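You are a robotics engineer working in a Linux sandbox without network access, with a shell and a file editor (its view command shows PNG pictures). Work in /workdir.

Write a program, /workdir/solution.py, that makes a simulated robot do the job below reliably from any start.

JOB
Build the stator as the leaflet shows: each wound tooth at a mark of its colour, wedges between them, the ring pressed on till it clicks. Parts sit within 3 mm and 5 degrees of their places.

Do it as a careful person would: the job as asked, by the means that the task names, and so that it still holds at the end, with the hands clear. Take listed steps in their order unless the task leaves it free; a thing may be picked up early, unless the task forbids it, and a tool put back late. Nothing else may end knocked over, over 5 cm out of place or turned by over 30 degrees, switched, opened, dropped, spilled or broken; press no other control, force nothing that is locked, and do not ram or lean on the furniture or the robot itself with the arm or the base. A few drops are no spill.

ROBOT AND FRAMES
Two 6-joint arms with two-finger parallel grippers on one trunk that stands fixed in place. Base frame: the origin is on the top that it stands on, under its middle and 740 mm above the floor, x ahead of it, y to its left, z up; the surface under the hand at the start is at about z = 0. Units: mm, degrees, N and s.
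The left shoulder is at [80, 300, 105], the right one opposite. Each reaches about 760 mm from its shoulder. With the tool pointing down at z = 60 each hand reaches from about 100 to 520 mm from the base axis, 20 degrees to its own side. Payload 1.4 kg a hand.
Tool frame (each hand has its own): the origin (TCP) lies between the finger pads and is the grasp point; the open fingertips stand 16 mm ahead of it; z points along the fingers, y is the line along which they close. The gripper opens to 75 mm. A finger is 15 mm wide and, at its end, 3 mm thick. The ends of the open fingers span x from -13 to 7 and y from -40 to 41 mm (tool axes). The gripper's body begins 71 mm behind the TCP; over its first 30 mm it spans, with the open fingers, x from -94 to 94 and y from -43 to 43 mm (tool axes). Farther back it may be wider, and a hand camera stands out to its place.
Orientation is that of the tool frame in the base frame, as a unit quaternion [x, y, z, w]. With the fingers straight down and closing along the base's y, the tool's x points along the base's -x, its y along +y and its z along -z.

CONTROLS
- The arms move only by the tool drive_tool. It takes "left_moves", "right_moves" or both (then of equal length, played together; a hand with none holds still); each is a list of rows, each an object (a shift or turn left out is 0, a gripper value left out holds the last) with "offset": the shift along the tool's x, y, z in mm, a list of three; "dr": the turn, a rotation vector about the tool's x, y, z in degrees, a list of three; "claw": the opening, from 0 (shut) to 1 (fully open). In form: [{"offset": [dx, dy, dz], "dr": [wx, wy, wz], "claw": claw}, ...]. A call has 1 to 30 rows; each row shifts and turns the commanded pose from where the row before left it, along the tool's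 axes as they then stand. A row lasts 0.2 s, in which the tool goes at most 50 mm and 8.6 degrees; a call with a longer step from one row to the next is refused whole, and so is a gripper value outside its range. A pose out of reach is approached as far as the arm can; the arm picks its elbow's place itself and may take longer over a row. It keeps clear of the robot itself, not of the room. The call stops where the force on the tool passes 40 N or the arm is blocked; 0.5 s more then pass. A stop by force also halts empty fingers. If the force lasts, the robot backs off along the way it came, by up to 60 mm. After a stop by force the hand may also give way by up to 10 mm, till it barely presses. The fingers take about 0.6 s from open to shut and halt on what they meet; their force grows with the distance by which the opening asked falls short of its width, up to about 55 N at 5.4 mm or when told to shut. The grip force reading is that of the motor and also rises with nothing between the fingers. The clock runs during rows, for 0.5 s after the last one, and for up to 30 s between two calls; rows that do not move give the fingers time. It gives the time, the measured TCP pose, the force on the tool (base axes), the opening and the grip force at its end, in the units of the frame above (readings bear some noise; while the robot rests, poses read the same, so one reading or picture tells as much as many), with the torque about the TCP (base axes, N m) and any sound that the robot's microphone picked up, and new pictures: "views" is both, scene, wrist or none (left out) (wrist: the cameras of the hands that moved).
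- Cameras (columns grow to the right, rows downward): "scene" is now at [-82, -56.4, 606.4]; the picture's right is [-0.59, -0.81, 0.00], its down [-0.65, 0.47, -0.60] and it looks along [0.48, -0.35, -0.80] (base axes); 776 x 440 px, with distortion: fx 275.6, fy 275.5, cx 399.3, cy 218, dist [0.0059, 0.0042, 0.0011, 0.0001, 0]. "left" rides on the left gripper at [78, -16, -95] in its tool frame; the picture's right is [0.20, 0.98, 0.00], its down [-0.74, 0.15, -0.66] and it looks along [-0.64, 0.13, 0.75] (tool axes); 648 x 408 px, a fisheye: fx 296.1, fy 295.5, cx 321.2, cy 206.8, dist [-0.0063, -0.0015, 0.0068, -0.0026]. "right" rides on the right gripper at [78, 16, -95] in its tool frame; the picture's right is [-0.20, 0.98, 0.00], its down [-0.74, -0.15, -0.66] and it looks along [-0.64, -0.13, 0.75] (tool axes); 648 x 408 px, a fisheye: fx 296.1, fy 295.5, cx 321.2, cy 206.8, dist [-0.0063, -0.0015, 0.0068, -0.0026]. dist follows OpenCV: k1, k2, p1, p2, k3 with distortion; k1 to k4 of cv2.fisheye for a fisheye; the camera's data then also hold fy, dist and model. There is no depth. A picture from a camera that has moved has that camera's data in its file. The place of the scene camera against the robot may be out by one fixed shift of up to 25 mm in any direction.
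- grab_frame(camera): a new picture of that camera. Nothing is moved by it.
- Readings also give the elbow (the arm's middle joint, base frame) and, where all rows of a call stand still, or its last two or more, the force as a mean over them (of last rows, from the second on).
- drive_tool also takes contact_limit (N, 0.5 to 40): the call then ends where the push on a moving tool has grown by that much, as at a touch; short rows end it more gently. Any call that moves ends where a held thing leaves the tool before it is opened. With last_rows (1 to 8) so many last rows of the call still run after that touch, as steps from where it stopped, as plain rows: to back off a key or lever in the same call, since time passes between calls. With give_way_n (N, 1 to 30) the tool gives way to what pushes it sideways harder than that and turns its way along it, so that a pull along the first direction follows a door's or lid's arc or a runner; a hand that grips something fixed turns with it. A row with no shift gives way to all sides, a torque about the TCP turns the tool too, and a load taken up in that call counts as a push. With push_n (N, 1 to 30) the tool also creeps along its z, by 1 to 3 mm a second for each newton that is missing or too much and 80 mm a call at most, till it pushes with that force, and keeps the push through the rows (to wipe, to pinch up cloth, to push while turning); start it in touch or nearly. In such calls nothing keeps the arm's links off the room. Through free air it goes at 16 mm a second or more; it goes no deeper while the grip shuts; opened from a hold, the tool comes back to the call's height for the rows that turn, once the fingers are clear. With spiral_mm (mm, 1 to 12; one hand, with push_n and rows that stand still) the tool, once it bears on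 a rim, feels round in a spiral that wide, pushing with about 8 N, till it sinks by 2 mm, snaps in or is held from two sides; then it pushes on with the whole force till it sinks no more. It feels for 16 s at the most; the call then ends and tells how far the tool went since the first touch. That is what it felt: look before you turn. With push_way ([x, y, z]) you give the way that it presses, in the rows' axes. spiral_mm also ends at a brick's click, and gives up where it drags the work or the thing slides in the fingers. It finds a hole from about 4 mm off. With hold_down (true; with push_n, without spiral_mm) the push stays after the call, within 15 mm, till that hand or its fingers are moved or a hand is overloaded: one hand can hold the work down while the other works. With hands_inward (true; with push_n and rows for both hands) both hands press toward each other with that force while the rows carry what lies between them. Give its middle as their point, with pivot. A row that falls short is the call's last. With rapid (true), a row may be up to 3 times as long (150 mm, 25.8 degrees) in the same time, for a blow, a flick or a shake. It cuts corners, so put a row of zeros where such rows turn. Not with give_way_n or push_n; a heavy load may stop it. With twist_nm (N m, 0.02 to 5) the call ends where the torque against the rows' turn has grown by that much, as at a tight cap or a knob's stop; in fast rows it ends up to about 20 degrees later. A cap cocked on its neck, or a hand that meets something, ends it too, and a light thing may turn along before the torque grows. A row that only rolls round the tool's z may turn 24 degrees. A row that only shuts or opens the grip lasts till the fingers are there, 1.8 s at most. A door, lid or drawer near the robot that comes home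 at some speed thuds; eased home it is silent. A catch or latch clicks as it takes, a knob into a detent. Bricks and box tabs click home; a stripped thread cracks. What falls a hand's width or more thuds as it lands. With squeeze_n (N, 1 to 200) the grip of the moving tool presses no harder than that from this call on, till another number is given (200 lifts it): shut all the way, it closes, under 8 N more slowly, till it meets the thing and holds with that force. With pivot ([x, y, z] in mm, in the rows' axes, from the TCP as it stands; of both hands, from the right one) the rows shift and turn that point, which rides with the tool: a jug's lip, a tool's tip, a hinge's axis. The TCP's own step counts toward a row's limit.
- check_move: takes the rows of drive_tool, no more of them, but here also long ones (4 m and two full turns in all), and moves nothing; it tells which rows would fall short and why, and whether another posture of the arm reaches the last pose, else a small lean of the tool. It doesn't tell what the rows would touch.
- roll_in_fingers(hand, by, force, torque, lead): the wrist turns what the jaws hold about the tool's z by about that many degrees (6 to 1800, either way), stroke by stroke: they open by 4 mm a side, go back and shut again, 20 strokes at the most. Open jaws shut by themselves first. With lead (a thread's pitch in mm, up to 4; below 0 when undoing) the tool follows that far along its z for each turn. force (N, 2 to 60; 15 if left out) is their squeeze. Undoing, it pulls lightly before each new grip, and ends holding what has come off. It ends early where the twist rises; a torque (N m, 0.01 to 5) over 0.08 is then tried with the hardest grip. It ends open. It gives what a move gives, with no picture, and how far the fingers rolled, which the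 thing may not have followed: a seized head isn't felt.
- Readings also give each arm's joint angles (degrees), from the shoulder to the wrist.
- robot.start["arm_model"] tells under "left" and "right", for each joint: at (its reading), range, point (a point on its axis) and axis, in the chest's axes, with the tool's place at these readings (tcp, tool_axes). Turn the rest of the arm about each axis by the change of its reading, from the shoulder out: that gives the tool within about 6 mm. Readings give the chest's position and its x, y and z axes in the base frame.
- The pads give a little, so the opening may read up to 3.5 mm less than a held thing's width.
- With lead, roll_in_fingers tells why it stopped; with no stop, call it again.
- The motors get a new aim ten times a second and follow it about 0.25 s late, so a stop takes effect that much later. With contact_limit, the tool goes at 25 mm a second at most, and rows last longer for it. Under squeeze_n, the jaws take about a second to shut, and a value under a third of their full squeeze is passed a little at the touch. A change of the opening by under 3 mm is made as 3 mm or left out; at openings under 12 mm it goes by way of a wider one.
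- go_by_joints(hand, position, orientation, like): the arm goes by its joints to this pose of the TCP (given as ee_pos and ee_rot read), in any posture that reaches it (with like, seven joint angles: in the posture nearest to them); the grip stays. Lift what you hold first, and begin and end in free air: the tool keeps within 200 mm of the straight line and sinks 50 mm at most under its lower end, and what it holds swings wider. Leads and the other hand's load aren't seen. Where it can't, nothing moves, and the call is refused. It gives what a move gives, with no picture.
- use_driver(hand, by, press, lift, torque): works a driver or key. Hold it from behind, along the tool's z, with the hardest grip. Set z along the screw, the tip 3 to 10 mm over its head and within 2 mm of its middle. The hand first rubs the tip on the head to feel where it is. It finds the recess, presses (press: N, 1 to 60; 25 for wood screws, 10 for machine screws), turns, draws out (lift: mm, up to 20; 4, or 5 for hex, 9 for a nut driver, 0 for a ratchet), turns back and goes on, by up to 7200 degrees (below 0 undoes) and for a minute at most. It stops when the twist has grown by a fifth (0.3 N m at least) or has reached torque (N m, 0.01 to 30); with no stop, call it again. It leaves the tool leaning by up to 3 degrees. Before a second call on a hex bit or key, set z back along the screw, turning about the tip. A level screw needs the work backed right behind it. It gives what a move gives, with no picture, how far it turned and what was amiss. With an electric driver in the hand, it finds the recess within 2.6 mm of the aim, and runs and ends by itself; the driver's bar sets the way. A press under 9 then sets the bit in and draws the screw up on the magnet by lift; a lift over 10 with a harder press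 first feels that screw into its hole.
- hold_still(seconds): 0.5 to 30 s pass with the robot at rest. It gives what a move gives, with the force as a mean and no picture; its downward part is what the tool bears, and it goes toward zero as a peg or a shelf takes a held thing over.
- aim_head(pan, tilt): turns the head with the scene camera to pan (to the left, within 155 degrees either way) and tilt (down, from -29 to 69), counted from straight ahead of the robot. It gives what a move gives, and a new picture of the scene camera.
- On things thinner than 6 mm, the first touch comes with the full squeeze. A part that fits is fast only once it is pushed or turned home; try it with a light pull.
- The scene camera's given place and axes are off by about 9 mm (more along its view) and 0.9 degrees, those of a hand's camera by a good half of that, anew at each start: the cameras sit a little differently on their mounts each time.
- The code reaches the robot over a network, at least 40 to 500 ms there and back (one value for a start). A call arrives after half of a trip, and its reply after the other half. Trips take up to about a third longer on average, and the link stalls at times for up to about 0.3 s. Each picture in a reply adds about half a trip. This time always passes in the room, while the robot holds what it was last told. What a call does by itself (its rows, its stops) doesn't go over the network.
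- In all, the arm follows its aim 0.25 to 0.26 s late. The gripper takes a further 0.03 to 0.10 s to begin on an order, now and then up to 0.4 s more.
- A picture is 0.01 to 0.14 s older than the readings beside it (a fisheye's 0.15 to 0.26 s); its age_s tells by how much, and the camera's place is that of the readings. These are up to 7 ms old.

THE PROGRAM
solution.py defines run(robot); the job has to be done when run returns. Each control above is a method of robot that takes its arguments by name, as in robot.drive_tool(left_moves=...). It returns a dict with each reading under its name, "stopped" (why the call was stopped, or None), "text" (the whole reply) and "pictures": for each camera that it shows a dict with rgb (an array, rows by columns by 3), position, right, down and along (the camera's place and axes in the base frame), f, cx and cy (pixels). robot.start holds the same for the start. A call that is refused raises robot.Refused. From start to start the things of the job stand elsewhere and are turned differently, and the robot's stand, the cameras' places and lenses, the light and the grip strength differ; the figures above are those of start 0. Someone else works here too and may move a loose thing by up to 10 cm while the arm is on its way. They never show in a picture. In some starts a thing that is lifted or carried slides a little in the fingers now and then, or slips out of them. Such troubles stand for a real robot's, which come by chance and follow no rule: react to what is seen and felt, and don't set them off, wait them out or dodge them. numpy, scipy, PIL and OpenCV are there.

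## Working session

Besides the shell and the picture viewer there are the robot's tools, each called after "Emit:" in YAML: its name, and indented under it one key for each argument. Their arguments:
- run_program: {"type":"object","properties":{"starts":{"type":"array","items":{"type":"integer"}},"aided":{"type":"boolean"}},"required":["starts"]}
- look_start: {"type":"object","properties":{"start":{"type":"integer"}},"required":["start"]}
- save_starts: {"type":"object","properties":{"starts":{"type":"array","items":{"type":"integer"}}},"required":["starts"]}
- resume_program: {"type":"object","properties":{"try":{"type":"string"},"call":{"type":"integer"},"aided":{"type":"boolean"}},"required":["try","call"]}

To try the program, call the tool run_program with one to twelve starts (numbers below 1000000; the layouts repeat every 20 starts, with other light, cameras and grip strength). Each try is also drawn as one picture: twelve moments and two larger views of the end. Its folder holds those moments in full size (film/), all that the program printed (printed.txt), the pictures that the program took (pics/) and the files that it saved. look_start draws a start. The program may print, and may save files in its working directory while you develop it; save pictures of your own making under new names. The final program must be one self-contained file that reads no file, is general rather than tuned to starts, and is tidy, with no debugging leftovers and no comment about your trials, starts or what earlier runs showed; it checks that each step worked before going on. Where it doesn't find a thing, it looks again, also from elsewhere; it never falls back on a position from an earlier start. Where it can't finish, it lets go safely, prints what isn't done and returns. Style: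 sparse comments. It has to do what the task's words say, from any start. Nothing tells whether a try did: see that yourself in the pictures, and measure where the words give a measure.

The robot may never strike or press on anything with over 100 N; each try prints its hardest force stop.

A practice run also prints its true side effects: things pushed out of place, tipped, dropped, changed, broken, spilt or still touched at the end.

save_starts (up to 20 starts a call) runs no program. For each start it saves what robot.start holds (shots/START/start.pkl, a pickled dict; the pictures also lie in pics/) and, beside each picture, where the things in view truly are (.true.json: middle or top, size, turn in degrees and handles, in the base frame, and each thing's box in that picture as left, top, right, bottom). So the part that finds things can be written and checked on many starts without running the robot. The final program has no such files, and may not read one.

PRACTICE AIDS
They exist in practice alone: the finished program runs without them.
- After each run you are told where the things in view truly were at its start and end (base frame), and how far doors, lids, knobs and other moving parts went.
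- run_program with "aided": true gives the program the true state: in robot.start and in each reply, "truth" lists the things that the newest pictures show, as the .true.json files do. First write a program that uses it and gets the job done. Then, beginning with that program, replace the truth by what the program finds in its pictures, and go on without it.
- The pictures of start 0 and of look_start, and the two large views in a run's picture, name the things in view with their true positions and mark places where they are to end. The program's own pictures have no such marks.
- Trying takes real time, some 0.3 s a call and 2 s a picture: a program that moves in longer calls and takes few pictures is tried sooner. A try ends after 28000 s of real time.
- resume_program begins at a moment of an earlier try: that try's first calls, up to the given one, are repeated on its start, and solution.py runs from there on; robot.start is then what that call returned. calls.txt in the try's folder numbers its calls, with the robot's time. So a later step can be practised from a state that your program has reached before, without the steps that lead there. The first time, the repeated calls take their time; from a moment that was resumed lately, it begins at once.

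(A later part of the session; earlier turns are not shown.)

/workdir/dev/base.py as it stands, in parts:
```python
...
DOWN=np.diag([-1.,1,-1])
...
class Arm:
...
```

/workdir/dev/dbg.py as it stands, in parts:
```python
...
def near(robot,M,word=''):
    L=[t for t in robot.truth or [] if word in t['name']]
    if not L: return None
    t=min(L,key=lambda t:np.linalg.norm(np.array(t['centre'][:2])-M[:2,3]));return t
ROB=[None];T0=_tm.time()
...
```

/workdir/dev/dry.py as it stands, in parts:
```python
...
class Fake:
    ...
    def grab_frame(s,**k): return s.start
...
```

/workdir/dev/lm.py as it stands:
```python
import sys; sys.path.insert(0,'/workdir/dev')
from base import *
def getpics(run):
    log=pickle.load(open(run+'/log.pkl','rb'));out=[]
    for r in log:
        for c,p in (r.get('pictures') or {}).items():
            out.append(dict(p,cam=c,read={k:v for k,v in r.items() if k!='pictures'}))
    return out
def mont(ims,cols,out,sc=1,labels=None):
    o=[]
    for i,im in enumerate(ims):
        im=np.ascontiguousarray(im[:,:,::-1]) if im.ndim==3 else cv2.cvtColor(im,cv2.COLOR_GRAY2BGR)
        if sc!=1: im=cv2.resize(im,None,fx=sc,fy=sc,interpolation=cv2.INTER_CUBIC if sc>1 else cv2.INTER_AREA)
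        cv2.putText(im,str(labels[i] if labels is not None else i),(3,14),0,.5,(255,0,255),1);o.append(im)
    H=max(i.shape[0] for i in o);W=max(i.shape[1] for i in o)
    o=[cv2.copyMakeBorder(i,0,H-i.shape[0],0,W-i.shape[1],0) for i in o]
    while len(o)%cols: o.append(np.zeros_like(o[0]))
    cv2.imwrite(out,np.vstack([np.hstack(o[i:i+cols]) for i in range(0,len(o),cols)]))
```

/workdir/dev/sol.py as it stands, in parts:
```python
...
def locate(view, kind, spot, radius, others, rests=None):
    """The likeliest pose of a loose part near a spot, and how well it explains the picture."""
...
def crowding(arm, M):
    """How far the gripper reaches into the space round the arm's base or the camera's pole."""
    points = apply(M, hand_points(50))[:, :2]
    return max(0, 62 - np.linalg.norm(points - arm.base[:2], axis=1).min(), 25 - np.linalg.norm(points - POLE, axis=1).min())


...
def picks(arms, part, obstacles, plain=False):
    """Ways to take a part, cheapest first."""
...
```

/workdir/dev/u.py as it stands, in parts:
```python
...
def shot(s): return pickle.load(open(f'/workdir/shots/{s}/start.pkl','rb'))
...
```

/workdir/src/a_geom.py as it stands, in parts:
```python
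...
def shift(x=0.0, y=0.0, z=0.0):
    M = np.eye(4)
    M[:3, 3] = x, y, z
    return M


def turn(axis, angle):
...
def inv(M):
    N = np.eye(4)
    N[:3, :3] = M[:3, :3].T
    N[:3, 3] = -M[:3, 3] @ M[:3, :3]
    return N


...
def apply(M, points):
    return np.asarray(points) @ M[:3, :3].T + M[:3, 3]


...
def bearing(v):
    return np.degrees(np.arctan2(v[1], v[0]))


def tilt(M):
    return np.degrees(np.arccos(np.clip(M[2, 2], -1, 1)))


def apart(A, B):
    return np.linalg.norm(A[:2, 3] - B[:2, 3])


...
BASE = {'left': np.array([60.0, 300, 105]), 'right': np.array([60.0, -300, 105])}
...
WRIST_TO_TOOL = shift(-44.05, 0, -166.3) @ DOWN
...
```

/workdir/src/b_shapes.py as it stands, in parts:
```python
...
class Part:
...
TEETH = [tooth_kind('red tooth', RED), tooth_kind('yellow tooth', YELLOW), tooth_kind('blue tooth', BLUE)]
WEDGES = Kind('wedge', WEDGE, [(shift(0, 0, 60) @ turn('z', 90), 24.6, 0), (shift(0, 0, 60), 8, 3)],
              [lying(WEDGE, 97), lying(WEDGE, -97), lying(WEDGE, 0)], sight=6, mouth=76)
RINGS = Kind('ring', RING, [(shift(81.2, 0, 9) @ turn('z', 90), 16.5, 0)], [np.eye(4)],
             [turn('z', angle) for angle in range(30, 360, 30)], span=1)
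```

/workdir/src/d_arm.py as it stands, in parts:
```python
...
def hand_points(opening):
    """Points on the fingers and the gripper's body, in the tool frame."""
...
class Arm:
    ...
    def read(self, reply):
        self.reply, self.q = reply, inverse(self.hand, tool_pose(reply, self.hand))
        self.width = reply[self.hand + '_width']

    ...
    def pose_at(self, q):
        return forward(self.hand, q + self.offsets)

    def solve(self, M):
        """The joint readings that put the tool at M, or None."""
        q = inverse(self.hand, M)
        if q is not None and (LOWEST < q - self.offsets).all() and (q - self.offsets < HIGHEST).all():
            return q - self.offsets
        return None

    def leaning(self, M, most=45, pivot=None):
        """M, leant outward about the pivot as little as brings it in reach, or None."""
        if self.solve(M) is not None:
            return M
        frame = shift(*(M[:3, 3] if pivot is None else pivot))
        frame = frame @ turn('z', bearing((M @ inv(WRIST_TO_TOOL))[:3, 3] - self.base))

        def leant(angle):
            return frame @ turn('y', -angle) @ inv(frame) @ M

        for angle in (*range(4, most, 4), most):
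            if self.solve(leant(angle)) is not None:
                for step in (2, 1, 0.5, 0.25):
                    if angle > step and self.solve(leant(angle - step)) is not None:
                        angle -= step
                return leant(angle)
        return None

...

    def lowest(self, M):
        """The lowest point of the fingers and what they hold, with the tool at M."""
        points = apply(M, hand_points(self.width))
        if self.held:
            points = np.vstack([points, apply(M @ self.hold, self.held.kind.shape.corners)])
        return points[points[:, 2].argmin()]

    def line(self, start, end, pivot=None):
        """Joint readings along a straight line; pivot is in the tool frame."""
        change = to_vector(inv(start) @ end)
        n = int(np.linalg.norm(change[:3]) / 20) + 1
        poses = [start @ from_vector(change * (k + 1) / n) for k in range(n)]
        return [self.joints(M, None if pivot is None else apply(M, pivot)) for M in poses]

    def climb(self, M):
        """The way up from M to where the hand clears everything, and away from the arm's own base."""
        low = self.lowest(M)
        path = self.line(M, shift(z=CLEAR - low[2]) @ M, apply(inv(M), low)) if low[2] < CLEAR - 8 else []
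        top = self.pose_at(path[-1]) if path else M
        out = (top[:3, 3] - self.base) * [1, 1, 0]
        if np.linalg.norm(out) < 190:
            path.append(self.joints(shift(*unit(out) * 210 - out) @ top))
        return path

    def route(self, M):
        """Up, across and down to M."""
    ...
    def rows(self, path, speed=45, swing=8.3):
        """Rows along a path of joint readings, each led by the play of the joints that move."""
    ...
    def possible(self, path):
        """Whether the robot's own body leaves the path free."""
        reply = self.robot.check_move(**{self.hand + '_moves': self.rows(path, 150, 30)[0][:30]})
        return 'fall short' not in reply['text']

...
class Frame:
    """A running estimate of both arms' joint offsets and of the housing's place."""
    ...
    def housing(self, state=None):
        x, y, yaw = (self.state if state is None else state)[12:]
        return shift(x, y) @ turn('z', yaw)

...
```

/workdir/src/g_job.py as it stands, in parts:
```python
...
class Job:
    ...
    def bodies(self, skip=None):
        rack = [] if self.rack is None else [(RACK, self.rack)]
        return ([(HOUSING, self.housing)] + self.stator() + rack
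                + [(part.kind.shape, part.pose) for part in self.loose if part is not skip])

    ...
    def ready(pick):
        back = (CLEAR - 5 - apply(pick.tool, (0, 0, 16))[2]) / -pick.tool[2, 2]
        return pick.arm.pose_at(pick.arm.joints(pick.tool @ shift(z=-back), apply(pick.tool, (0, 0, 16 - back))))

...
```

```bash
cd /workdir; cat src/g_job.py dev/dbg.py dev/build.py dev/u.py
```

```text
# ---------------------------------------------------------------- the job

class Job:
    def __init__(self, robot):
        self.robot, self.arms = robot, [Arm(robot, 'left'), Arm(robot, 'right')]
        self.frame, self.rack, self.free, self.known = None, None, None, []
        self.loose, self.pockets = [], list(POCKETS)
        self.steps = [[Seat(kind, turn('z', 40 * k) @ shift(58.2, 0, 8)) for k in range(first, 9, 3)]
                      for first, kind in enumerate(TEETH)]
        self.steps.append([Seat(WEDGES, turn('z', 20 + 40 * k) @ shift(58, 0, 8)) for k in range(9)])
        self.steps.append([Seat(RINGS, shift(z=54))])

    # ------------------------------------------------------------ what is where

    @property
    def housing(self):
        return self.frame.housing()

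    def stator(self, housing=None, skip=None):
        housing = self.housing if housing is None else housing
        return [(seat.kind.shape, housing @ seat.pose) for step in self.steps for seat in step
                if seat.filled and seat is not skip]

    def bodies(self, skip=None):
        rack = [] if self.rack is None else [(RACK, self.rack)]
        return ([(HOUSING, self.housing)] + self.stator() + rack
                + [(part.kind.shape, part.pose) for part in self.loose if part is not skip])

    def move_rack(self, M):
        self.rack = M
        for part in self.loose:
            if part.pocket is not None:
                part.pose = M @ part.pocket

    def scene(self):
        picture = self.robot.grab_frame(camera='scene')['pictures']['scene']
        return View(picture, camera_pose(picture))

    def prepare(self):
        for arm in self.arms:
            arm.learn_mount()
            arm.park()
        fit = find_housing(self.scene())
        if fit.score < 0.3:
            raise Trouble('the housing is not in sight')
        self.frame = Frame(self.arms, fit.pose)
        self.acquaint(min(self.arms, key=lambda arm: np.linalg.norm(arm.base - fit.pose[:3, 3])))

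    def viewpoint(self, arm, point, roll=0, distance=130):
        """A pose from which the hand's camera sees a point."""
        point = np.array(point, float)
        for back in range(distance, 500, 30):
            M = shift(*point) @ turn('z', bearing(point - arm.base) + roll) @ DOWN @ shift(z=-back)
            M = arm.leaning(M, 60, point)
            if M is not None and M[2, 3] > CLEAR + 35 and not crowding(arm, M):
                return M
        raise Trouble('a place is out of sight')

    def acquaint(self, arm):
        """Learns an arm's joint offsets from how it sees the housing."""
        self.known.append(arm)
        self.use(arm)
        for roll in (-70, 0, 70):
            arm.travel(self.viewpoint(arm, apply(self.housing, (0, 0, 40)), roll, 150), 75)
            view = arm.look()
            fit = find_housing(view, self.stator())
            if fit.score > 0.4:
                self.frame.learn(arm, view, fit)

    def use(self, arm):
        for other in self.arms:
            if other is not arm:
                other.park()
        if arm not in self.known:
            self.acquaint(arm)
        return arm

    def survey(self):
        for arm in self.arms:
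            arm.park()
        view = self.scene()
        fit = find_housing(view, self.stator())
        if fit.score > 0.25:
            view.camera = shift(*self.housing[:3, 3] - fit.pose[:3, 3]) @ view.camera
        region = find_mat(view) & (np.linalg.norm(GROUND - self.housing[:2, 3], axis=2) > 95)
        others = [(HOUSING, self.housing)] + self.stator()
        self.free = view.overhead(GROUND, 0, view.maps[MAT]) > 0.3
        wanted = [step[0].kind for step in self.steps if not all(seat.filled for seat in step)]
        self.loose = find_loose(view, [kind for kind in TEETH if kind in wanted], region, others)
        self.loose += filter(None, [find_ring(view, region, others)])
        rack = find_rack(view, self.pockets, region, others)
        if rack is not None:
            if self.rack is not None and rack[:3, 0] @ self.rack[:3, 0] < 0:
                rack = rack @ turn('z', 180)
            self.loose += [Part(WEDGES, None, pocket) for pocket in self.pockets]
            self.move_rack(rack)

    def inspect(self, arm, part):
        """Brings a part's pose up to date from the hand's camera."""
        view = arm.look()
        if part.pocket is None:
            worth, M = locate(view, part.kind, part.middle, 35, self.bodies(part))
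            note('inspect', view, part, worth, M)
            if worth < 0.2:
                self.loose.remove(part)
                raise Trouble(f'the {part.kind.name} is not where it was')
            part.pose = M
            return
        others = [(HOUSING, self.housing)] + self.stator()
        shape = rack_shape(self.pockets)
        guess = match(view, shape, [self.rack @ turn('z', yaw) for yaw in (0, -6, 6)], 40, others)[0][1]
        fit = Fit([(view, shape)], guess, (10, 10, 4, 1, 1, 5), others)
        if fit.score < 0.35:
            raise Trouble('the rack is not where it was')
        self.move_rack(fit.pose)
        fits = [Fit([(view, WEDGE)], part.pose @ turn('z', yaw), (2, 2, 1, 1, 1, 3), self.bodies(part), (5, 3, 2))
                for yaw in (0, 180)]
        note('rack', view, part, fit, fits, shape)
        if fits[1].count > fits[0].count:
            part.pocket = part.pocket @ turn('z', 180)
        part.pose = max(fits, key=lambda each: each.count).pose

    # ------------------------------------------------------------ choosing

    def direct(self, part, seats, ways):
        """The cheapest pick for each seat, with its cost."""
        best = {seat: (np.inf, None) for seat in seats}
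        for pick, seat in itertools.product(ways, seats):
            if pick.cost < best[seat][0]:
                cost = pick.cost + placing(pick.arm, part.kind, pick.hold, self.housing @ seat.pose)[0]
                cost += 0 if not pick.arm.parked else 1
                if cost < best[seat][0]:
                    best[seat] = cost, pick
        return best

    def choose(self, seats):
        """The next part and its seat, such that the other parts find seats too."""
        parts = [part for part in self.loose if part.kind is seats[0].kind]
        if not parts:
            raise Trouble(f'no {seats[0].kind.name} in sight')
        costs = np.array([[min(cost, 40) for cost, _ in
                           self.direct(part, seats, picks(self.arms, part, self.bodies(part), True)).values()]
                          for part in parts])
        i, j = min(zip(*linear_sum_assignment(costs)), key=lambda pair: costs[pair])
        return parts[i], seats[j]

    def spots(self, part):
        """Free places on the mat to put a part down, those between the arms first."""
        gap = cv2.distanceTransform(np.uint8(cv2.medianBlur(np.uint8(self.free), 5)), cv2.DIST_L2, 5) * CELL
        for shape, M in self.bodies(part):
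            distance = np.linalg.norm(GROUND - apply(M, shape.middle)[:2], axis=2)
            gap = np.minimum(gap, distance - 0.8 * shape.radius)
        reach = np.array([np.linalg.norm(GROUND - arm.base[:2], axis=2) for arm in self.arms])
        merit = np.minimum(gap, 75) - np.maximum(reach.max(0) - 420, 0) / 12 + 100
        merit *= (gap > 0.8 * part.kind.shape.radius + 10) & (reach.min(0) > 190) & (reach.min(0) < 430)
        return list(itertools.islice(peaks(merit * (GROUND[..., 0] > 140), 1, 60), 12))

    def relay(self, part, seats, ways):
        """The cheapest way to put the part down so that it can be taken anew for a seat."""
        best = np.inf, None, None
        obstacles = self.bodies(part)
        for spot, yaw in itertools.product(self.spots(part), range(0, 360, 30)):
            there = Part(part.kind, shift(*spot) @ turn('z', yaw))
            for pick, twin in itertools.product(ways[:16], part.kind.twins[:2]):
                tool = there.pose @ inv(pick.hold @ twin)
                q = pick.arm.solve(tool) if tool[2, 2] < -0.5 and pick.cost + 14 < best[0] else None
                if q is None or crowding(pick.arm, tool):
                    continue
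                points = apply(tool, hand_points(pick.opening))
                if points[:, 2].min() < 5 or room(points, obstacles) < 8:
                    continue
                then = min(cost for cost, _ in self.direct(there, seats, picks(self.arms, there, obstacles, True)).values())
                if pick.cost + strain(q) + 14 + then < best[0]:
                    best = pick.cost + strain(q) + 14 + then, pick, there.pose
                break
            if best[0] < ways[0].cost + 18:
                break
        return best

    def plan(self, part, seat, seats):
        """A pick, and where it leads: a seat, or a pose on the table."""
        ways = picks(self.arms, part, self.bodies(part))
        while ways:
            options = self.direct(part, seats, ways)
            goal = min(seats, key=lambda each: options[each][0] + (0 if each is seat else 8))
            cost, pick = options[goal]
            if cost > ways[0].cost + 16 and part.kind is not WEDGES:
                cost, pick, goal = min((cost, pick, goal), self.relay(part, seats, ways), key=lambda each: each[0])
            if pick is None:
                break
            if not crowding(pick.arm, pick.tool @ shift(z=-30)) + crowding(pick.arm, pick.tool):
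                return pick, goal
            arm = self.use(pick.arm)
            if arm.possible(arm.route(self.ready(pick)) + arm.line(self.ready(pick), pick.tool)):
                return pick, goal
            ways.remove(pick)
        raise Trouble(f'no way to bring a {part.kind.name} to its place')

    # ------------------------------------------------------------ handling

    @staticmethod
    def ready(pick):
        back = (CLEAR - 5 - apply(pick.tool, (0, 0, 16))[2]) / -pick.tool[2, 2]
        return pick.arm.pose_at(pick.arm.joints(pick.tool @ shift(z=-back), apply(pick.tool, (0, 0, 16 - back))))

    def take(self, part, seat, seats):
        for looks in range(6):
            pick, goal = self.plan(part, seat, seats)
            arm, ready = pick.arm, self.ready(pick)
            note('plan', part, pick, goal, self)
            change = to_vector(inv(arm.pose) @ ready)
            if looks and np.linalg.norm(change[:3]) < 12 and np.linalg.norm(change[3:]) < 12:
                break
            self.use(arm).travel(ready, min(pick.opening, 75))
            self.inspect(arm, part)
        else:
            raise Trouble(f'the {part.kind.name} cannot be made out')
        over = pick.tool @ shift(z=-(part.kind.shape.corners @ part.pose[2, :3]).max() - part.pose[2, 3] + pick.tool[2, 3] - 24)
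        over = arm.pose_at(arm.joints(over, apply(over, (0, 0, 16))))
        arm.slide(over, opening=min(pick.opening, 75))
        arm.settle(over, (0, 0, 16), 2.0, 5)
        arm.slide(pick.tool, 15)
        arm.settle(pick.tool, (0, 0, 10), 2.0, 2.5)
        arm.grip(0)
        note('grip', arm, pick)
        if abs(arm.width - pick.width) > 5:
            arm.grip(pick.opening)
            raise Trouble(f'the {part.kind.name} was not gripped')
        self.loose.remove(part)
        self.pockets = [each.pocket for each in self.loose if each.pocket is not None] if part.pocket is not None else self.pockets
        arm.held, arm.hold = part, pick.hold
        arm.rise()
        return arm, goal

    def sight(self, arm):
        """Measures the held part and the housing in one picture; returns the housing's pose as the arm sees it."""
        view, shape = arm.look(), arm.held.kind.shape
        others = [(HOUSING, self.housing)] + self.stator()
        held = Fit([(view, shape)], arm.pose @ arm.hold, (3, 3, 4, 3, 3, 3), others)
        housing = Fit([(view, HOUSING)], self.housing, (5, 5, 5, 0.7, 0.7, 0.7), self.stator() + [(shape, held.pose)])
        note('sight', view, arm, held, housing, self)
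        if held.score < 0.3:
            raise Trouble(f'the {arm.held.kind.name} has slipped')
        arm.hold = inv(arm.pose) @ held.pose
        return housing.pose if housing.score > 0.4 else self.housing

    def insert(self, arm, seat):
        kind = seat.kind
        arm.hold = placing(arm, kind, arm.hold, self.housing @ seat.pose)[1]

        def aim(housing, height, inward=0.0):
            """The tool's pose with the part's nose at that height."""
            goal = housing @ seat.pose @ shift(-inward, 0, height - apply(seat.pose, kind.nose)[2])
            return arm.pose_at(arm.joints(goal @ inv(arm.hold), apply(goal, kind.nose)))

        def nose():
            return apply(arm.hold, kind.nose)

        def depth(housing):
            return kind.mouth - apply(inv(housing) @ arm.pose, nose())[2]

        top = CLEAR - 4 + kind.nose[2]
        arm.travel(aim(self.housing, top))
        housing = self.sight(arm)
        for _ in range(3):
            if kind is not WEDGES:
                arm.settle(aim(housing, top - 6, 1.5), nose(), 1.5, 5)
            arm.slide(aim(housing, kind.mouth + 8, 0.5), 15, nose())
            arm.settle(aim(housing, kind.mouth + 7, 0.5), nose(), 1.5)
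            housing = self.sight(arm)
            arm.settle(aim(housing, kind.mouth + 7), nose(), 0.8, 4)
            spare = apply(inv(arm.hold), hand_points(arm.width))[:, 2].min() - kind.nose[2]
            arm.slide(aim(housing, max(kind.mouth + 2 - spare, apply(seat.pose, kind.nose)[2])), 6, nose())
            note('down', depth(housing), spare, arm, housing, seat)
            if depth(housing) < 7:
                arm.drive(still(3), push_n=8, spiral_mm=4, push_way=(-arm.pose[2, :3]).tolist())
                arm.lag = np.zeros(6)
                note('spiral', depth(housing), spare, arm, housing, seat)
            if depth(housing) > 7:
                break
            arm.slide(aim(housing, top), 15, nose())
        else:
            raise Trouble(f'the {kind.name} does not go in')
        self.release(arm, 9)
        seat.filled = True
        self.confirm(arm, seat)

    def release(self, arm, wider):
        arm.grip(arm.width + wider)
        arm.held = None
        arm.slide(arm.pose @ shift(z=-25), pivot=(0, 0, 16))
        arm.rise()

    def confirm(self, arm, seat):
        view = arm.look()
        housing = Fit([(view, HOUSING)], self.housing, (5, 5, 5, 0.7, 0.7, 0.7), self.stator())
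        others = [(HOUSING, housing.pose)] + self.stator(housing.pose, seat)
        fits = [Fit([(view, seat.kind.shape)], housing.pose @ shift(z=up) @ seat.pose, (1.5, 1.5, 5, 1.5, 1.5, 3), others, (5, 3, 2))
                for up in (0, 8, 16, 24)]
        note('confirm', view, housing, fits, seat, self)
        if housing.score > 0.5:
            self.frame.learn(arm, view, housing)

    def put_down(self, arm, M):
        part = arm.held
        arm.hold = min((arm.hold @ twin for twin in part.kind.twins[:2]), key=lambda hold: (M @ inv(hold))[2, 2])
        arm.travel(arm.pose_at(arm.joints(shift(z=40) @ M @ inv(arm.hold))))
        self.sight(arm)
        arm.slide(shift(z=6) @ M @ inv(arm.hold), 15)
        arm.slide(shift(z=-5) @ M @ inv(arm.hold), 5)
        part.pose = arm.pose @ arm.hold
        part.pose = shift(*part.pose[:2, 3]) @ turn('z', bearing(part.pose[:, 0]))
        self.loose.append(part)
        self.release(arm, 16)

    def fill(self, step):
        for _ in range(3 * len(step) + 4):
            seats = [seat for seat in step if not seat.filled]
            if not seats:
                return
            try:
                part, seat = self.choose(seats)
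                arm, goal = self.take(part, seat, seats)
                if isinstance(goal, Seat):
                    self.insert(arm, goal)
                else:
                    self.put_down(arm, goal)
            except Trouble as trouble:
                print(trouble)
                if any(arm.held for arm in self.arms):
                    raise
                self.survey()
        raise Trouble(f'not every {step[0].kind.name} is in place')

    def build(self):
        self.prepare()
        self.survey()
        note('survey', self)
        for step in self.steps[:4]:
            self.fill(step)


def run(robot):
    job = Job(robot)
    try:
        job.build()
    except Trouble as trouble:
        print('Not done:', trouble)
    for arm in job.arms:
        arm.park()
import pickle as _pk, time as _tm
np.set_printoptions(precision=1,suppress=True,linewidth=200)
class Tap:
    def __init__(s,robot):
        s._r=robot;s.start=robot.start;s.n=0;s.truth=robot.start.get('truth');s.Refused=robot.Refused
    def __getattr__(s,name):
        f=getattr(s._r,name)
        def g(**k):
            s.n+=1;r=f(**k)
            if r.get('pictures') and 'truth' in r: s.truth=r['truth']
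            extra=[l for l in r['text'].split('\n') if not l.startswith(('left_','right_','time_s','chest','head pan','left joints','right joints','truth')) and l.strip()]
            if extra and name in('drive_tool','hold_still'): print('   #%d'%s.n,' | '.join(extra)[:300])
            return r
        return g
_K=[0]
def keep(name,view,**data):
    _K[0]+=1;lens={k:v for k,v in view.lens.items()}
    _pk.dump(dict(lens=lens,camera=view.camera,**data),open('v%03d_%s.pkl'%(_K[0],name),'wb'))
def paint(view,bodies,others=(),sc=2):
    im=cv2.resize((255*(view.rgb/255.)**.75).astype(np.uint8),None,fx=sc,fy=sc,interpolation=cv2.INTER_CUBIC)
    for k,(sh,M) in enumerate(bodies):
        P,uv,n,w=view.edges(sh,M,list(others)+[b for j,b in enumerate(bodies) if j!=k],2)
        if not len(P): continue
        u=view.pixels(apply(M,P));e=((u-uv)*n).sum(1)
        for a,ww,ee in zip(u,w,e): cv2.circle(im,tuple(np.round((a+.5)*sc-.5).astype(int)),1,(0,255,255) if ww>.3 and abs(ee)<1 else (255,0,255),-1)
    return im
def snap(name,view,bodies,others=()):
    _K[0]+=1;cv2.imwrite('s%03d_%s.jpg'%(_K[0],name),paint(view,bodies,others)[:,:,::-1],[1,92])
def near(robot,M,word=''):
    L=[t for t in robot.truth or [] if word in t['name']]
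    if not L: return None
    t=min(L,key=lambda t:np.linalg.norm(np.array(t['centre'][:2])-M[:2,3]));return t
ROB=[None];T0=_tm.time()
def f1(v): return '['+' '.join('%.1f'%x for x in np.ravel(v))+']'
def note(tag,*a):
    rb=ROB[0];o=''
    if tag=='inspect':
        view,part,worth,M=a;o='%.2f'%worth
        if M is not None:
            o+=' %s yaw %.0f tilt %.0f moved %.0f'%(f1(M[:3,3]),bearing(M[:,0]),tilt(M),apart(M,part.pose));snap(tag,view,[(part.kind.shape,M)])
        else: snap(tag,view,[])
    elif tag=='rack':
        view,part,fit,fits,shape=a;o='%.2f %s wedge %s'%(fit.score,f1(to_vector(fit.pose)),' '.join('%.2f/%d'%(f.score,f.count) for f in fits));snap(tag,view,[(shape,fit.pose)]);keep(tag,view,rack=fit.pose,part=part.pose)
    elif tag=='plan':
        part,pick,goal,job=a;o='%s %s %s w%.0f cost %.1f roll %.0f tilt %.0f -> %s'%(part.kind.name,f1(part.middle[:2]),pick.arm.hand,pick.width,pick.cost,pick.arm.solve(pick.tool)[5],tilt(pick.tool@DOWN),'seat %.0f'%bearing(goal.pose[:,0]) if isinstance(goal,Seat) else 'table '+f1(goal[:2,3]))
        if o.split(']')[-1][:9]==_K[-1]: return
    elif tag=='grip':
        arm,pick=a;o='w %.1f off %s'%(arm.width,f1(to_vector(inv(pick.tool)@arm.pose)[:3]))
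    elif tag=='sight':
        view,arm,held,housing,job=a;o='%.2f %.2f dhold %s dH %s'%(held.score,housing.score,f1(to_vector(inv(arm.pose@arm.hold)@held.pose)),f1(to_vector(inv(job.housing)@housing.pose)[:3]));snap(tag,view,[(arm.held.kind.shape,held.pose),(HOUSING,housing.pose)],job.stator(housing.pose))
        if arm.held.kind not in TEETH: keep(tag,view,held=held.pose,housing=housing.pose,tool=arm.pose,width=arm.width)
    elif tag in('down','spiral'):
        d,spare,arm,H,seat=a;e=inv(H@seat.pose)@arm.pose@arm.hold;o='depth %.1f of %.1f nose %s rot %s F %s'%(d,spare-2,f1((apply(e,seat.kind.nose)-seat.kind.nose)[:2]),f1(to_vector(e)[3:]),f1(arm.reply[arm.hand+'_ft_force']))
    elif tag=='confirm':
        view,H,fits,seat,job=a;b=max(fits,key=lambda f:f.score);o='%.2f %s at %s'%(H.score,' '.join('%.2f'%f.score for f in fits),f1(to_vector(inv(H.pose@seat.pose)@b.pose)));snap(tag,view,[(seat.kind.shape,b.pose),(HOUSING,H.pose)],job.stator(H.pose,seat));keep(tag,view,housing=H.pose,seat=seat.pose)
        t=near(rb,job.housing@seat.pose,seat.kind.name.split()[0])
        if t: o+=' TRUE z %s dyaw %.0f tilt %s'%(t['centre'][2],(t['yaw']-bearing((job.housing@seat.pose)[:,0])+180)%360-180,t['tilt'])
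    elif tag=='survey':
        job,=a;o=' '.join('%s%s'%(p.kind.name[:3],f1(p.middle[:2])) for p in job.loose if p.pocket is None)+' rack %s'%(job.rack is not None and f1(job.rack[:2,3]))+' state '+f1(job.frame.state)
    else: o=' '.join(f1(x) if isinstance(x,np.ndarray) else '%.2f'%x if isinstance(x,float) else str(x) for x in a)
    print('#%d s%d %.0fs %s %s'%(rb.n,_K[0],_tm.time()-T0,tag,o),flush=True)
_run=run
def run(robot):
    ROB[0]=Tap(robot);_run(ROB[0])
import sys,glob
parts=[open(f).read() for f in sorted(glob.glob('/workdir/src/[a-z]_*.py'))]
src=''.join(parts)
open('/workdir/dev/sol.py','w').write(src)
for e in sys.argv[1:]: src+='\n\n'+open(f'/workdir/dev/{e}.py').read()
open('/workdir/solution.py','w').write(src)
compile(src,'solution.py','exec')
import sys,glob,pickle,json,time,os
sys.path.insert(0,'/workdir/dev')
from sol import *
from lm import mont
np.set_printoptions(precision=2,suppress=True,linewidth=200)
def shot(s): return pickle.load(open(f'/workdir/shots/{s}/start.pkl','rb'))
def last(k=1): return sorted(glob.glob('/workdir/runs/*'))[-k]
```

```bash
cd /workdir; cat runs/012_start16/printed.txt | cut -c1-260; ls runs/012_start16 runs/012_start16/film
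```

```text
#23 s0 25s survey yel[180.8 277.0] red[282.4 181.1] yel[313.4 276.7] red[173.3 119.6] yel[478.4 224.7] red[300.5 63.2] blu[493.2 297.5] blu[401.2 140.4] blu[508.4 157.2] rin[503.8 -334.1] rack [233.8 -210.6] state [0.0 0.0 0.0 0.0 0.0 0.0 -0.1 -0.2 -0.3 -2.7 1
#23 s0 26s plan red tooth [173.3 119.6] right w38 cost 0.0 roll 46 tilt 0 -> seat 0
#25 s1 31s inspect 0.55 [165.7 119.0 2.0] yaw 37 tilt 0 moved 7
#25 s1 31s plan red tooth [166.0 119.2] right w38 cost 0.0 roll 46 tilt 0 -> seat 0
#29 s1 33s grip w 38.1 off [0.9 -1.5 2.0]
#32 s2 37s sight 0.79 0.84 dhold [0.2 0.2 2.8 0.5 0.2 0.7] dH [-0.7 2.9 1.2]
#36 s3 40s sight 0.81 0.75 dhold [0.0 -0.1 -0.3 -0.4 0.1 -0.2] dH [-0.5 2.3 1.5]
#43 s3 44s down depth 15.9 of 13.9 nose [-0.5 -0.8] rot [0.0 0.3 0.0] F [-0.8 1.1 0.3]
#46 s5 46s confirm 0.82 0.47 0.47 0.35 0.34 at [0.0 0.4 -0.5 -0.0 0.1 0.1] TRUE z 42.0 dyaw 1 tilt 0
#46 s5 47s plan red tooth [300.5 63.2] right w38 cost 0.0 roll 56 tilt 0 -> seat -120
#48 s6 48s inspect 0.54 [295.1 63.7 1.1] yaw 24 tilt 1 moved 5
#48 s6 48s plan red tooth [295.8 63.7] right w38 cost 0.0 roll 52 tilt 1 -> seat -120
#54 s6 51s grip w 38.1 off [-0.5 -0.8 -0.7]
#57 s7 55s sight 0.87 0.91 dhold [0.6 -1.8 -1.1 -0.6 -0.2 1.0] dH [0.2 -2.1 0.3]
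#62 s8 59s sight 0.88 0.87 dhold [-0.0 -0.2 -0.2 -0.3 0.1 -0.1] dH [-0.1 -2.1 0.1]
#64 s8 61s down depth 17.4 of 17.8 nose [-1.4 1.6] rot [0.2 0.3 -0.0] F [3.0 2.2 -1.6]
#67 s10 63s confirm 0.90 0.57 0.57 0.42 0.39 at [0.0 0.4 -0.3 0.3 0.2 0.0] TRUE z 42.0 dyaw 0 tilt 0
#67 s10 63s plan red tooth [282.4 181.1] left w38 cost 0.0 roll -50 tilt 1 -> seat 120
#76 s11 73s inspect 0.41 [311.7 137.6 -2.4] yaw 8 tilt 2 moved 52
#76 s11 74s plan red tooth [312.6 138.8] left w38 cost 0.0 roll -44 tilt 2 -> table [141.0 -79.0]
#78 s12 75s inspect 0.54 [305.6 138.1 -2.1] yaw -171 tilt 0 moved 6
#78 s12 75s plan red tooth [305.0 138.2] left w38 cost 0.0 roll -42 tilt 0 -> seat 120
#82 s12 77s grip w 38.1 off [-0.7 1.7 -0.3]
#85 s13 81s sight 0.82 0.88 dhold [0.2 -1.2 -0.6 -0.3 0.0 -0.1] dH [-3.9 0.1 1.5]
#88 s14 83s sight 0.84 0.86 dhold [0.1 -0.0 0.3 0.1 0.1 -0.2] dH [-4.9 1.5 0.2]
#93 s14 87s down depth 16.0 of 16.9 nose [0.1 0.5] rot [0.1 -0.1 -0.3] F [-0.5 1.0 -2.1]
#96 s16 90s confirm 0.88 0.81 0.80 0.62 0.43 at [-0.8 0.1 -0.5 -0.1 -0.2 0.9] TRUE z 42.0 dyaw 0 tilt 0
#96 s16 90s plan yellow tooth [180.8 277.0] left w38 cost 0.0 roll -90 tilt 0 -> seat 40
#98 s17 92s inspect 0.54 [155.3 273.9 -1.4] yaw -30 tilt 1 moved 25
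#101 s17 93s plan yellow tooth [156.2 273.3] left w38 cost 4.7 roll 49 tilt 12 -> seat 40
#103 s18 97s inspect 0.52 [152.7 277.8 -2.2] yaw -30 tilt 1 moved 5
#107 s18 98s plan yellow tooth [154.0 277.2] left w38 cost 9.0 roll 40 tilt 21 -> seat 40
#109 s19 100s inspect 0.58 [151.2 276.7 -1.9] yaw -30 tilt 1 moved 2
#113 s19 100s plan yellow tooth [152.6 276.3] left w38 cost 9.8 roll 39 tilt 22 -> seat 40
#116 s19 103s grip w 38.1 off [-0.0 -2.1 0.4]
   #117 left hand out of reach, approached as far as the arm can: row 8 (row 8: the arm would meet the robot's body; short by 4.0 mm and 5.0 degrees)
a pose is out of reach
Not done: a pose is out of reach
Traceback (most recent call last):
  File "solution.py", line 1293, in run
    ROB[0]=Tap(robot);_run(ROB[0])
                      ~~~~^^^^^^^^
  File "solution.py", line 1227, in run
    arm.park()
    ~~~~~~~~^^
  File "solution.py", line 611, in park
    self.rise()
    ~~~~~~~~~^^
  File "solution.py", line 605, in rise
    path = self.climb(self.pose)
  File "solution.py", line 525, in climb
    path = self.line(M, shift(z=CLEAR - low[2]) @ M, apply(inv(M), low)) if low[2] < CLEAR - 8 else []
           ~~~~~~~~~^^^^^^^^^^^^^^^^^^^^^^^^^^^^^^^^^^^^^^^^^^^^^^^^^^^^
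  File "solution.py", line 520, in line
    return [self.joints(M, None if pivot is None else apply(M, pivot)) for M in poses]
            ~~~~~~~~~~~^^^^^^^^^^^^^^^^^^^^^^^^^^^^^^^^^^^^^^^^^^^^^^^
  File "solution.py", line 505, in joints
    raise Trouble('a pose is out of reach')
<run_path>.Trouble: a pose is out of reach
runs/012_start16:
calls.txt
film
film.png
pics
printed.txt
s001_inspect.jpg
s002_sight.jpg
s003_sight.jpg
s004_confirm.jpg
s006_inspect.jpg
s007_sight.jpg
s008_sight.jpg
s009_confirm.jpg
s011_inspect.jpg
s012_inspect.jpg
s013_sight.jpg
s014_sight.jpg
s015_confirm.jpg
s017_inspect.jpg
s018_inspect.jpg
s019_inspect.jpg
solution.py
v005_confirm.pkl
v010_confirm.pkl
v016_confirm.pkl

runs/012_start16/film:
00_0s.png
01_14s.png
02_21s.png
03_29s.png
04_46s.png
05_56s.png
06_76s.png
07_89s.png
08_103s.png
09_116s.png
10_135s.png
11_146s.png
```

View /workdir/start0/pics/000_scene.png

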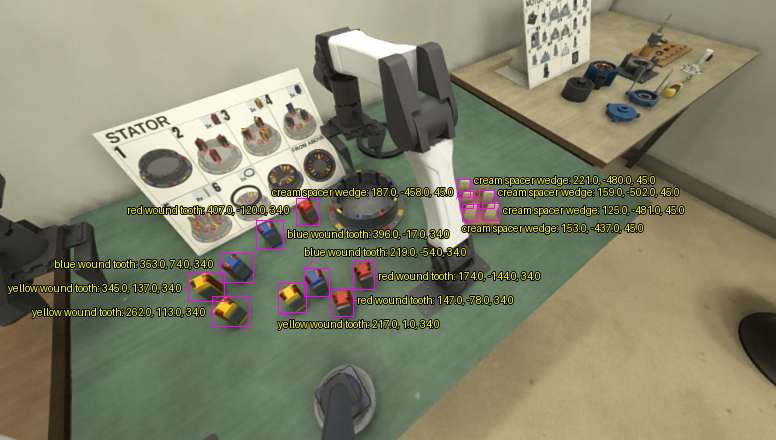

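```bash
cd /workdir; sed -n '113,120p' runs/012_start16/calls.txt | cut -c1-1500; export OMP_NUM_THREADS=1; cat > dev/t.py <<'E'
from u import *
L=pickle.load(open('/workdir/dev/layouts.pkl','rb'))
print(type(L), L[0].keys() if isinstance(L[0],dict) else type(L[0]))
for s in range(20):
    l=L[s]
    H,rack,ring,truth=(l[k] for k in ('H','rack','ring','truth')) if isinstance(l,dict) else l
    t=[x for x in truth if 'tooth' in x['name']]
    d=[(round(np.linalg.norm(np.array(x['centre'][:2])-BASE['left'][:2])),round(np.linalg.norm(np.array(x['centre'][:2])-BASE['right'][:2]))) for x in t]
    print(s,'H',H[:2,3].round(),'rack',None if rack is None else rack[:2,3].round(),'ring',None if ring is None else ring[:2,3].round(), len(t),sorted(d,key=min)[:2],sorted(d,key=min)[-1:])
E
python dev/t.py
```

```text
113 139.6 s check_move
114 140.7 s drive_tool
115 142.1 s drive_tool
116 143.7 s drive_tool
117 145.9 s drive_tool
<class 'dict'> dict_keys(['H', 'rack', 'ring', 'truth'])
0 H [ 355. -258.] rack [ 190. -459.] ring None 9 [(458, 193), (388, 238)] [(462, 439)]
1 H [351.  41.] rack [ 253. -166.] ring [ 572. -156.] 9 [(117, 571), (183, 716)] [(366, 705)]
2 H [354. 242.] rack [189.  52.] ring [437. -33.] 9 [(141, 730), (142, 655)] [(455, 986)]
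3 H [ 357. -258.] rack [ 200. -476.] ring [ 517. -476.] 9 [(499, 123), (497, 226)] [(457, 474)]
4 H [358.  42.] rack [ 242. -197.] ring [ 460. -234.] 9 [(112, 631), (188, 542)] [(405, 777)]
5 H [ 430. -145.] rack [ 422. -435.] ring None 9 [(417, 199), (203, 449)] [(474, 449)]
6 H [355. -59.] rack [ -6. 663.] ring [ 574. -272.] 9 [(182, 568), (190, 653)] [(458, 550)]
7 H [354. 240.] rack [158.  20.] ring None 9 [(139, 711), (213, 778)] [(522, 1003)]
8 H [353. 141.] rack [149. -10.] ring [553.   7.] 8 [(144, 529), (219, 700)] [(368, 790)]
9 H [355. 142.] rack [205. -98.] ring [ 444. -153.] 9 [(95, 637), (174, 746)] [(433, 878)]
10 H [355. 141.] rack [148. -35.] ring [ 432. -104.] 9 [(101, 618), (173, 752)] [(455, 905)]
11 H [351.  42.] rack [206. -92.] ring [ 464. -191.] 9 [(105, 592), (188, 530)] [(372, 571)]
12 H [356. 242.] rack [146.  53.] ring [425.   1.] 9 [(185, 722), (194, 784)] [(427, 929)]
13 H [356.  40.] rack [189. -79.] ring [ 440. -207.] 9 [(111, 620), (159, 536)] [(384, 793)]
14 H [ 434. -142.] rack [ 421. -335.] ring None 9 [(514, 197), (394, 206)] [(445, 458)]
15 H [358. 143.] rack [579. 880.] ring [540. -63.] 9 [(209, 555), (212, 682)] [(390, 842)]
16 H [351. -60.] rack [ 217. -214.] ring [ 487. -337.] 9 [(104, 580), (209, 425)] [(457, 631)]
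17 H [358.  41.] rack [ 159. -103.] ring [ 476. -230.] 8 [(134, 597), (208, 621)] [(384, 798)]
18 H [ 428. -146.] rack [ 395. -394.] ring None 9 [(408, 208), (215, 415)] [(405, 421)]
19 H [355. -58.] rack [ 220. -219.] ring [ 553. -241.] 9 [(148, 509), (204, 548)] [(412, 665)]
```

View /workdir/runs/012_start16/film.png

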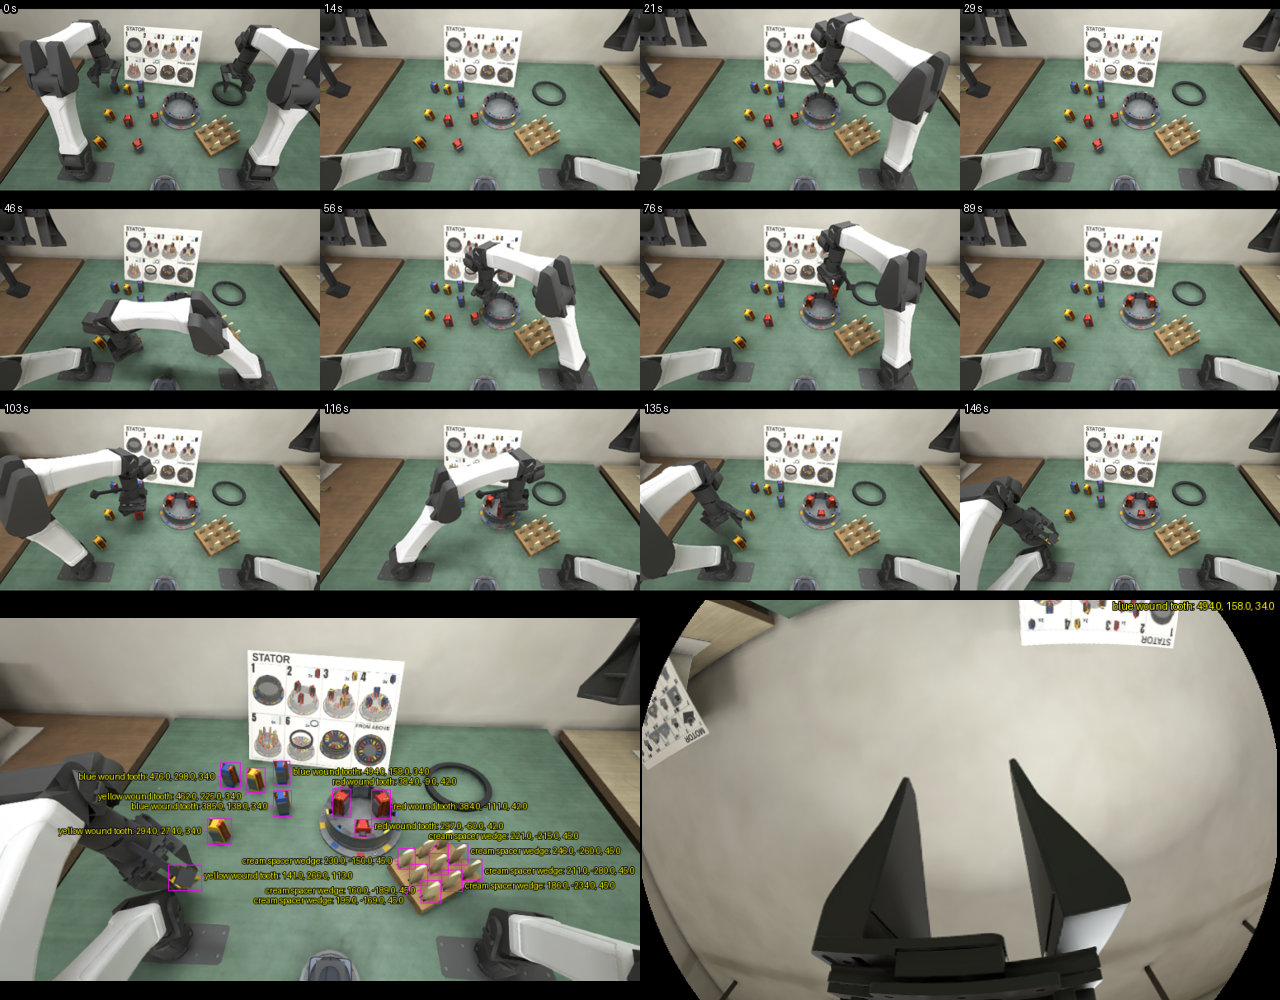

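```bash
cd /workdir; export OMP_NUM_THREADS=1; cat > dev/t.py <<'E'
from u import *
class R: start=shot(16)
arm=Arm(R,'left')
part=Part(TEETH[1],shift(152,276,0)@turn('z',-30))
W=picks([arm],part,[])
for p in W[:14]:
    print(round(p.cost,1),p.width,arm.solve(p.tool),round(tilt(p.tool@DOWN)),round(crowding(arm,p.tool),1),p.tool[:3,2])
p=[w for w in W if 20<tilt(w.tool@DOWN)<24 and 30<arm.solve(w.tool)[5]<50][0]
arm.held,arm.hold,arm.width=part,p.hold,38
for q in arm.climb(p.tool): print(q,arm.pose_at(q)[:3,3],arm.pose_at(q)[:3,2])
E
python dev/t.py; cat dev/base.py | sed -n 1,5p; grep -n "check_move" -r dev/*.py | head
```

```text
9.3 38 [  7.94 -18.79 141.35  71.46  -1.61  50.99] 14 0 [-0.24 -0.06 -0.97]
10.2 38 [ 11.77 -23.29 143.37  70.33  -4.07  47.42] 11 5.5 [-0.16 -0.11 -0.98]
10.5 38 [ -1.67 -25.7  142.79  71.74   4.73  62.03] 10 3.1 [-0.15  0.09 -0.98]
11.3 38 [ 15.07 -10.19 139.5   72.    -6.6   41.92] 22 0 [-0.32 -0.2  -0.93]
12.1 38 [ 19.01 -13.79 141.46  70.89  -9.07  38.62] 21 5.5 [-0.25 -0.25 -0.94]
13.3 38 [ 20.22  -0.64 137.29  73.2  -10.47  34.3 ] 31 0 [-0.4  -0.34 -0.85]
13.5 38 [-37.34 -29.65 144.82  74.74  -1.27 -82.77] 10 6.1 [-0.15  0.09 -0.98]
14.2 38 [ 24.08  -3.49 139.2   72.07 -12.81  31.4 ] 30 5.5 [-0.32 -0.39 -0.86]
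14.6 38 [-36.55 -23.49 142.73  75.67  -1.69 -83.67] 15 0.6 [-0.22  0.13 -0.97]
14.9 38 [-13.89 -29.83 143.75  73.11  12.27  75.52] 14 5.6 [-0.06  0.23 -0.97]
15.1 38 [-23.07 -29.43 143.76  76.93  -8.56 -98.65] 14 5.8 [-0.24 -0.06 -0.97]
15.3 38 [-50.26 -25.88 145.41  73.37   5.76 -68.21] 14 6.0 [-0.06  0.23 -0.97]
16.2 38 [-15.34 -23.74 141.62  74.45  13.17  78.09] 18 0.2 [-0.14  0.27 -0.95]
16.3 38 [-24.06 -23.43 141.73  77.82  -8.05 -98.41] 18 0.3 [-0.31 -0.02 -0.95]
[ 15.07 -12.19 136.22  77.28  -6.6   41.92] [154.3  275.31  67.88] [-0.32 -0.2  -0.93]
[ 15.07 -13.69 132.68  82.33  -6.6   41.92] [154.3  275.31  87.49] [-0.32 -0.2  -0.93]
[ 15.07 -16.46 129.5   86.78  -6.6   41.92] [153.06 274.97 106.79] [-0.3  -0.2  -0.93]
[ 15.07 -39.66 132.68  86.79  -6.6   41.92] [137.57 270.81 119.33] [ 0.03 -0.11 -0.99]
[ 15.07 -62.92 134.96  86.78  -6.6   41.92] [124.86 267.38 126.09] [ 0.38 -0.02 -0.93]
[-20.34 -31.88 129.12  61.56   6.56  74.87] [247.62 205.66 126.09] [ 0.38 -0.02 -0.93]
import numpy as np, pickle, cv2
from scipy.spatial.transform import Rotation as Rot
np.set_printoptions(precision=2,suppress=True,linewidth=200)
DOWN=np.diag([-1.,1,-1])
def Rz(a): c,s=np.cos(np.radians(a)),np.sin(np.radians(a)); return np.array([[c,-s,0],[s,c,0],[0,0,1]])
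dev/sol.py:563:        reply = self.robot.check_move(**{self.hand + '_moves': self.rows(path, 150, 30)[0][:30]})
```

```bash
cd /workdir; export OMP_NUM_THREADS=1; python - <<'E'
import re
p='src/d_arm.py';s=open(p).read()
s=s.replace('''        frame = shift(*(M[:3, 3] if pivot is None else pivot))
        frame = frame @ turn('z', bearing((M @ inv(WRIST_TO_TOOL))[:3, 3] - self.base))

        def leant(angle):
            return frame @ turn('y', -angle) @ inv(frame) @ M
''','''        wrist = (M @ inv(WRIST_TO_TOOL))[:3, 3] - self.base
        frame = shift(*(M[:3, 3] if pivot is None else pivot)) @ turn('z', bearing(wrist))
        outward = np.clip((230 - np.hypot(*wrist[:2])) / 20, 0, 3)  # near the base, leaning alone gains no height

        def leant(angle):
            return frame @ shift(outward * angle) @ turn('y', -angle) @ inv(frame) @ M
''')
s=s.replace('self.rows(path, 150, 30)[0][:30]','self.rows(path, 250, 60)[0][:30]')
s=s.replace('''    def lowest(self, M):
        """The lowest point of the fingers and what they hold, with the tool at M."""
        points = apply(M, hand_points(self.width))
        if self.held:
            points = np.vstack([points, apply(M @ self.hold, self.held.kind.shape.corners)])
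        return points[points[:, 2].argmin()]

''','''    def lowest(self, M, load=None):
        """The lowest point of the fingers and their load, with the tool at M."""
        if load is None:
            load = apply(self.hold, self.held.kind.shape.corners) if self.held else np.zeros((0, 3))
        points = apply(M, np.vstack([hand_points(self.width), load]))
        return points[points[:, 2].argmin()]

''')
s=s.replace('''    def climb(self, M):
        """The way up from M to where the hand clears everything, and away from the arm's own base."""
        low = self.lowest(M)
''','''    def climb(self, M, load=None):
        """The way up from M to where the hand clears everything, and away from the arm's own base."""
        low = self.lowest(M, load)
''')
open(p,'w').write(s)
p='src/g_job.py';s=open(p).read()
s=s.replace('''            if arm.possible(arm.route(self.ready(pick)) + arm.line(self.ready(pick), pick.tool)):
''','''            lift = arm.climb(pick.tool, apply(pick.hold, part.kind.shape.corners))
            if arm.possible(arm.route(self.ready(pick)) + arm.line(self.ready(pick), pick.tool) + lift):
''')
s=s.replace('''            part.pose = M
            return
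        others''','''            part.pose = M
            for other in self.loose:
                if other is not part and other.kind in TEETH and apart(other.pose, M) < 120:
                    worth, there = locate(view, other.kind, other.middle, 30, self.bodies(other), other.kind.rests[:1])
                    if worth > 0.25:
                        other.pose = there
            return
        others''')
open(p,'w').write(s)
p='dev/dbg.py';s=open(p).read()
s=s.replace('''        t=near(rb,job.housing@seat.pose''','''        save(job)
        t=near(rb,job.housing@seat.pose''')
s=s.replace('''_run=run''','''def save(job):
    K=TEETH+[WEDGES,RINGS]
    _pk.dump(dict(state=job.frame.state,cov=job.frame.covariance,rack=job.rack,free=job.free,known=[a.hand for a in job.known],pockets=job.pockets,
      loose=[(K.index(p.kind),p.pose,p.pocket) for p in job.loose],filled=[[s.filled for s in st] for st in job.steps],
      arms=[(a.mount,a.home,a.parked,a.lag) for a in job.arms]),open('state_%d.pkl'%ROB[0].n,'wb'))
def restore(robot,path):
    K=TEETH+[WEDGES,RINGS];d=_pk.load(open(path,'rb'))
    st=dict(robot.start);pics={}
    for h in('left','right'): pics[h]=robot.grab_frame(camera=h)['pictures'][h]
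    st['pictures']=pics;robot.start=st
    job=Job(robot);job.frame=Frame(job.arms,np.eye(4));job.frame.state,job.frame.covariance=d['state'],d['cov']
    for k,(a,v) in enumerate(zip(job.arms,d['arms'])): a.mount,a.home,a.parked,a.lag=v;a.offsets=d['state'][6*k:6*k+6]
    job.rack,job.free,job.pockets=d['rack'],d['free'],d['pockets'];job.known=[a for a in job.arms if a.hand in d['known']]
    job.loose=[Part(K[k],M,p) for k,M,p in d['loose']]
    for st,f in zip(job.steps,d['filled']):
        for s,x in zip(st,f): s.filled=x
    return job
_run=run''')
open(p,'w').write(s)
E
python dev/build.py dbg; python dev/t.py | tail -8
```

```text
16.2 38 [-15.34 -23.74 141.62  74.45  13.17  78.09] 18 0.2 [-0.14  0.27 -0.95]
16.3 38 [-24.06 -23.43 141.73  77.82  -8.05 -98.41] 18 0.3 [-0.31 -0.02 -0.95]
[ 15.07 -12.19 136.22  77.28  -6.6   41.92] [154.3  275.31  67.88] [-0.32 -0.2  -0.93]
[ 15.07 -13.69 132.68  82.33  -6.6   41.92] [154.3  275.31  87.49] [-0.32 -0.2  -0.93]
[ 15.07 -15.23 128.82  86.72  -6.6   41.92] [156.17 275.81 106.89] [-0.3  -0.2  -0.93]
[ 15.07 -19.71 124.59  86.69  -6.6   41.92] [172.75 280.28 124.16] [-0.16 -0.16 -0.97]
[ 15.07 -22.56 120.71  86.66  -6.6   41.92] [185.83 283.79 141.21] [-0.05 -0.13 -0.99]
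[  7.56  -5.36 107.83  81.44  -7.17  49.46] [268.28 273.17 141.21] [-0.05 -0.13 -0.99]
```

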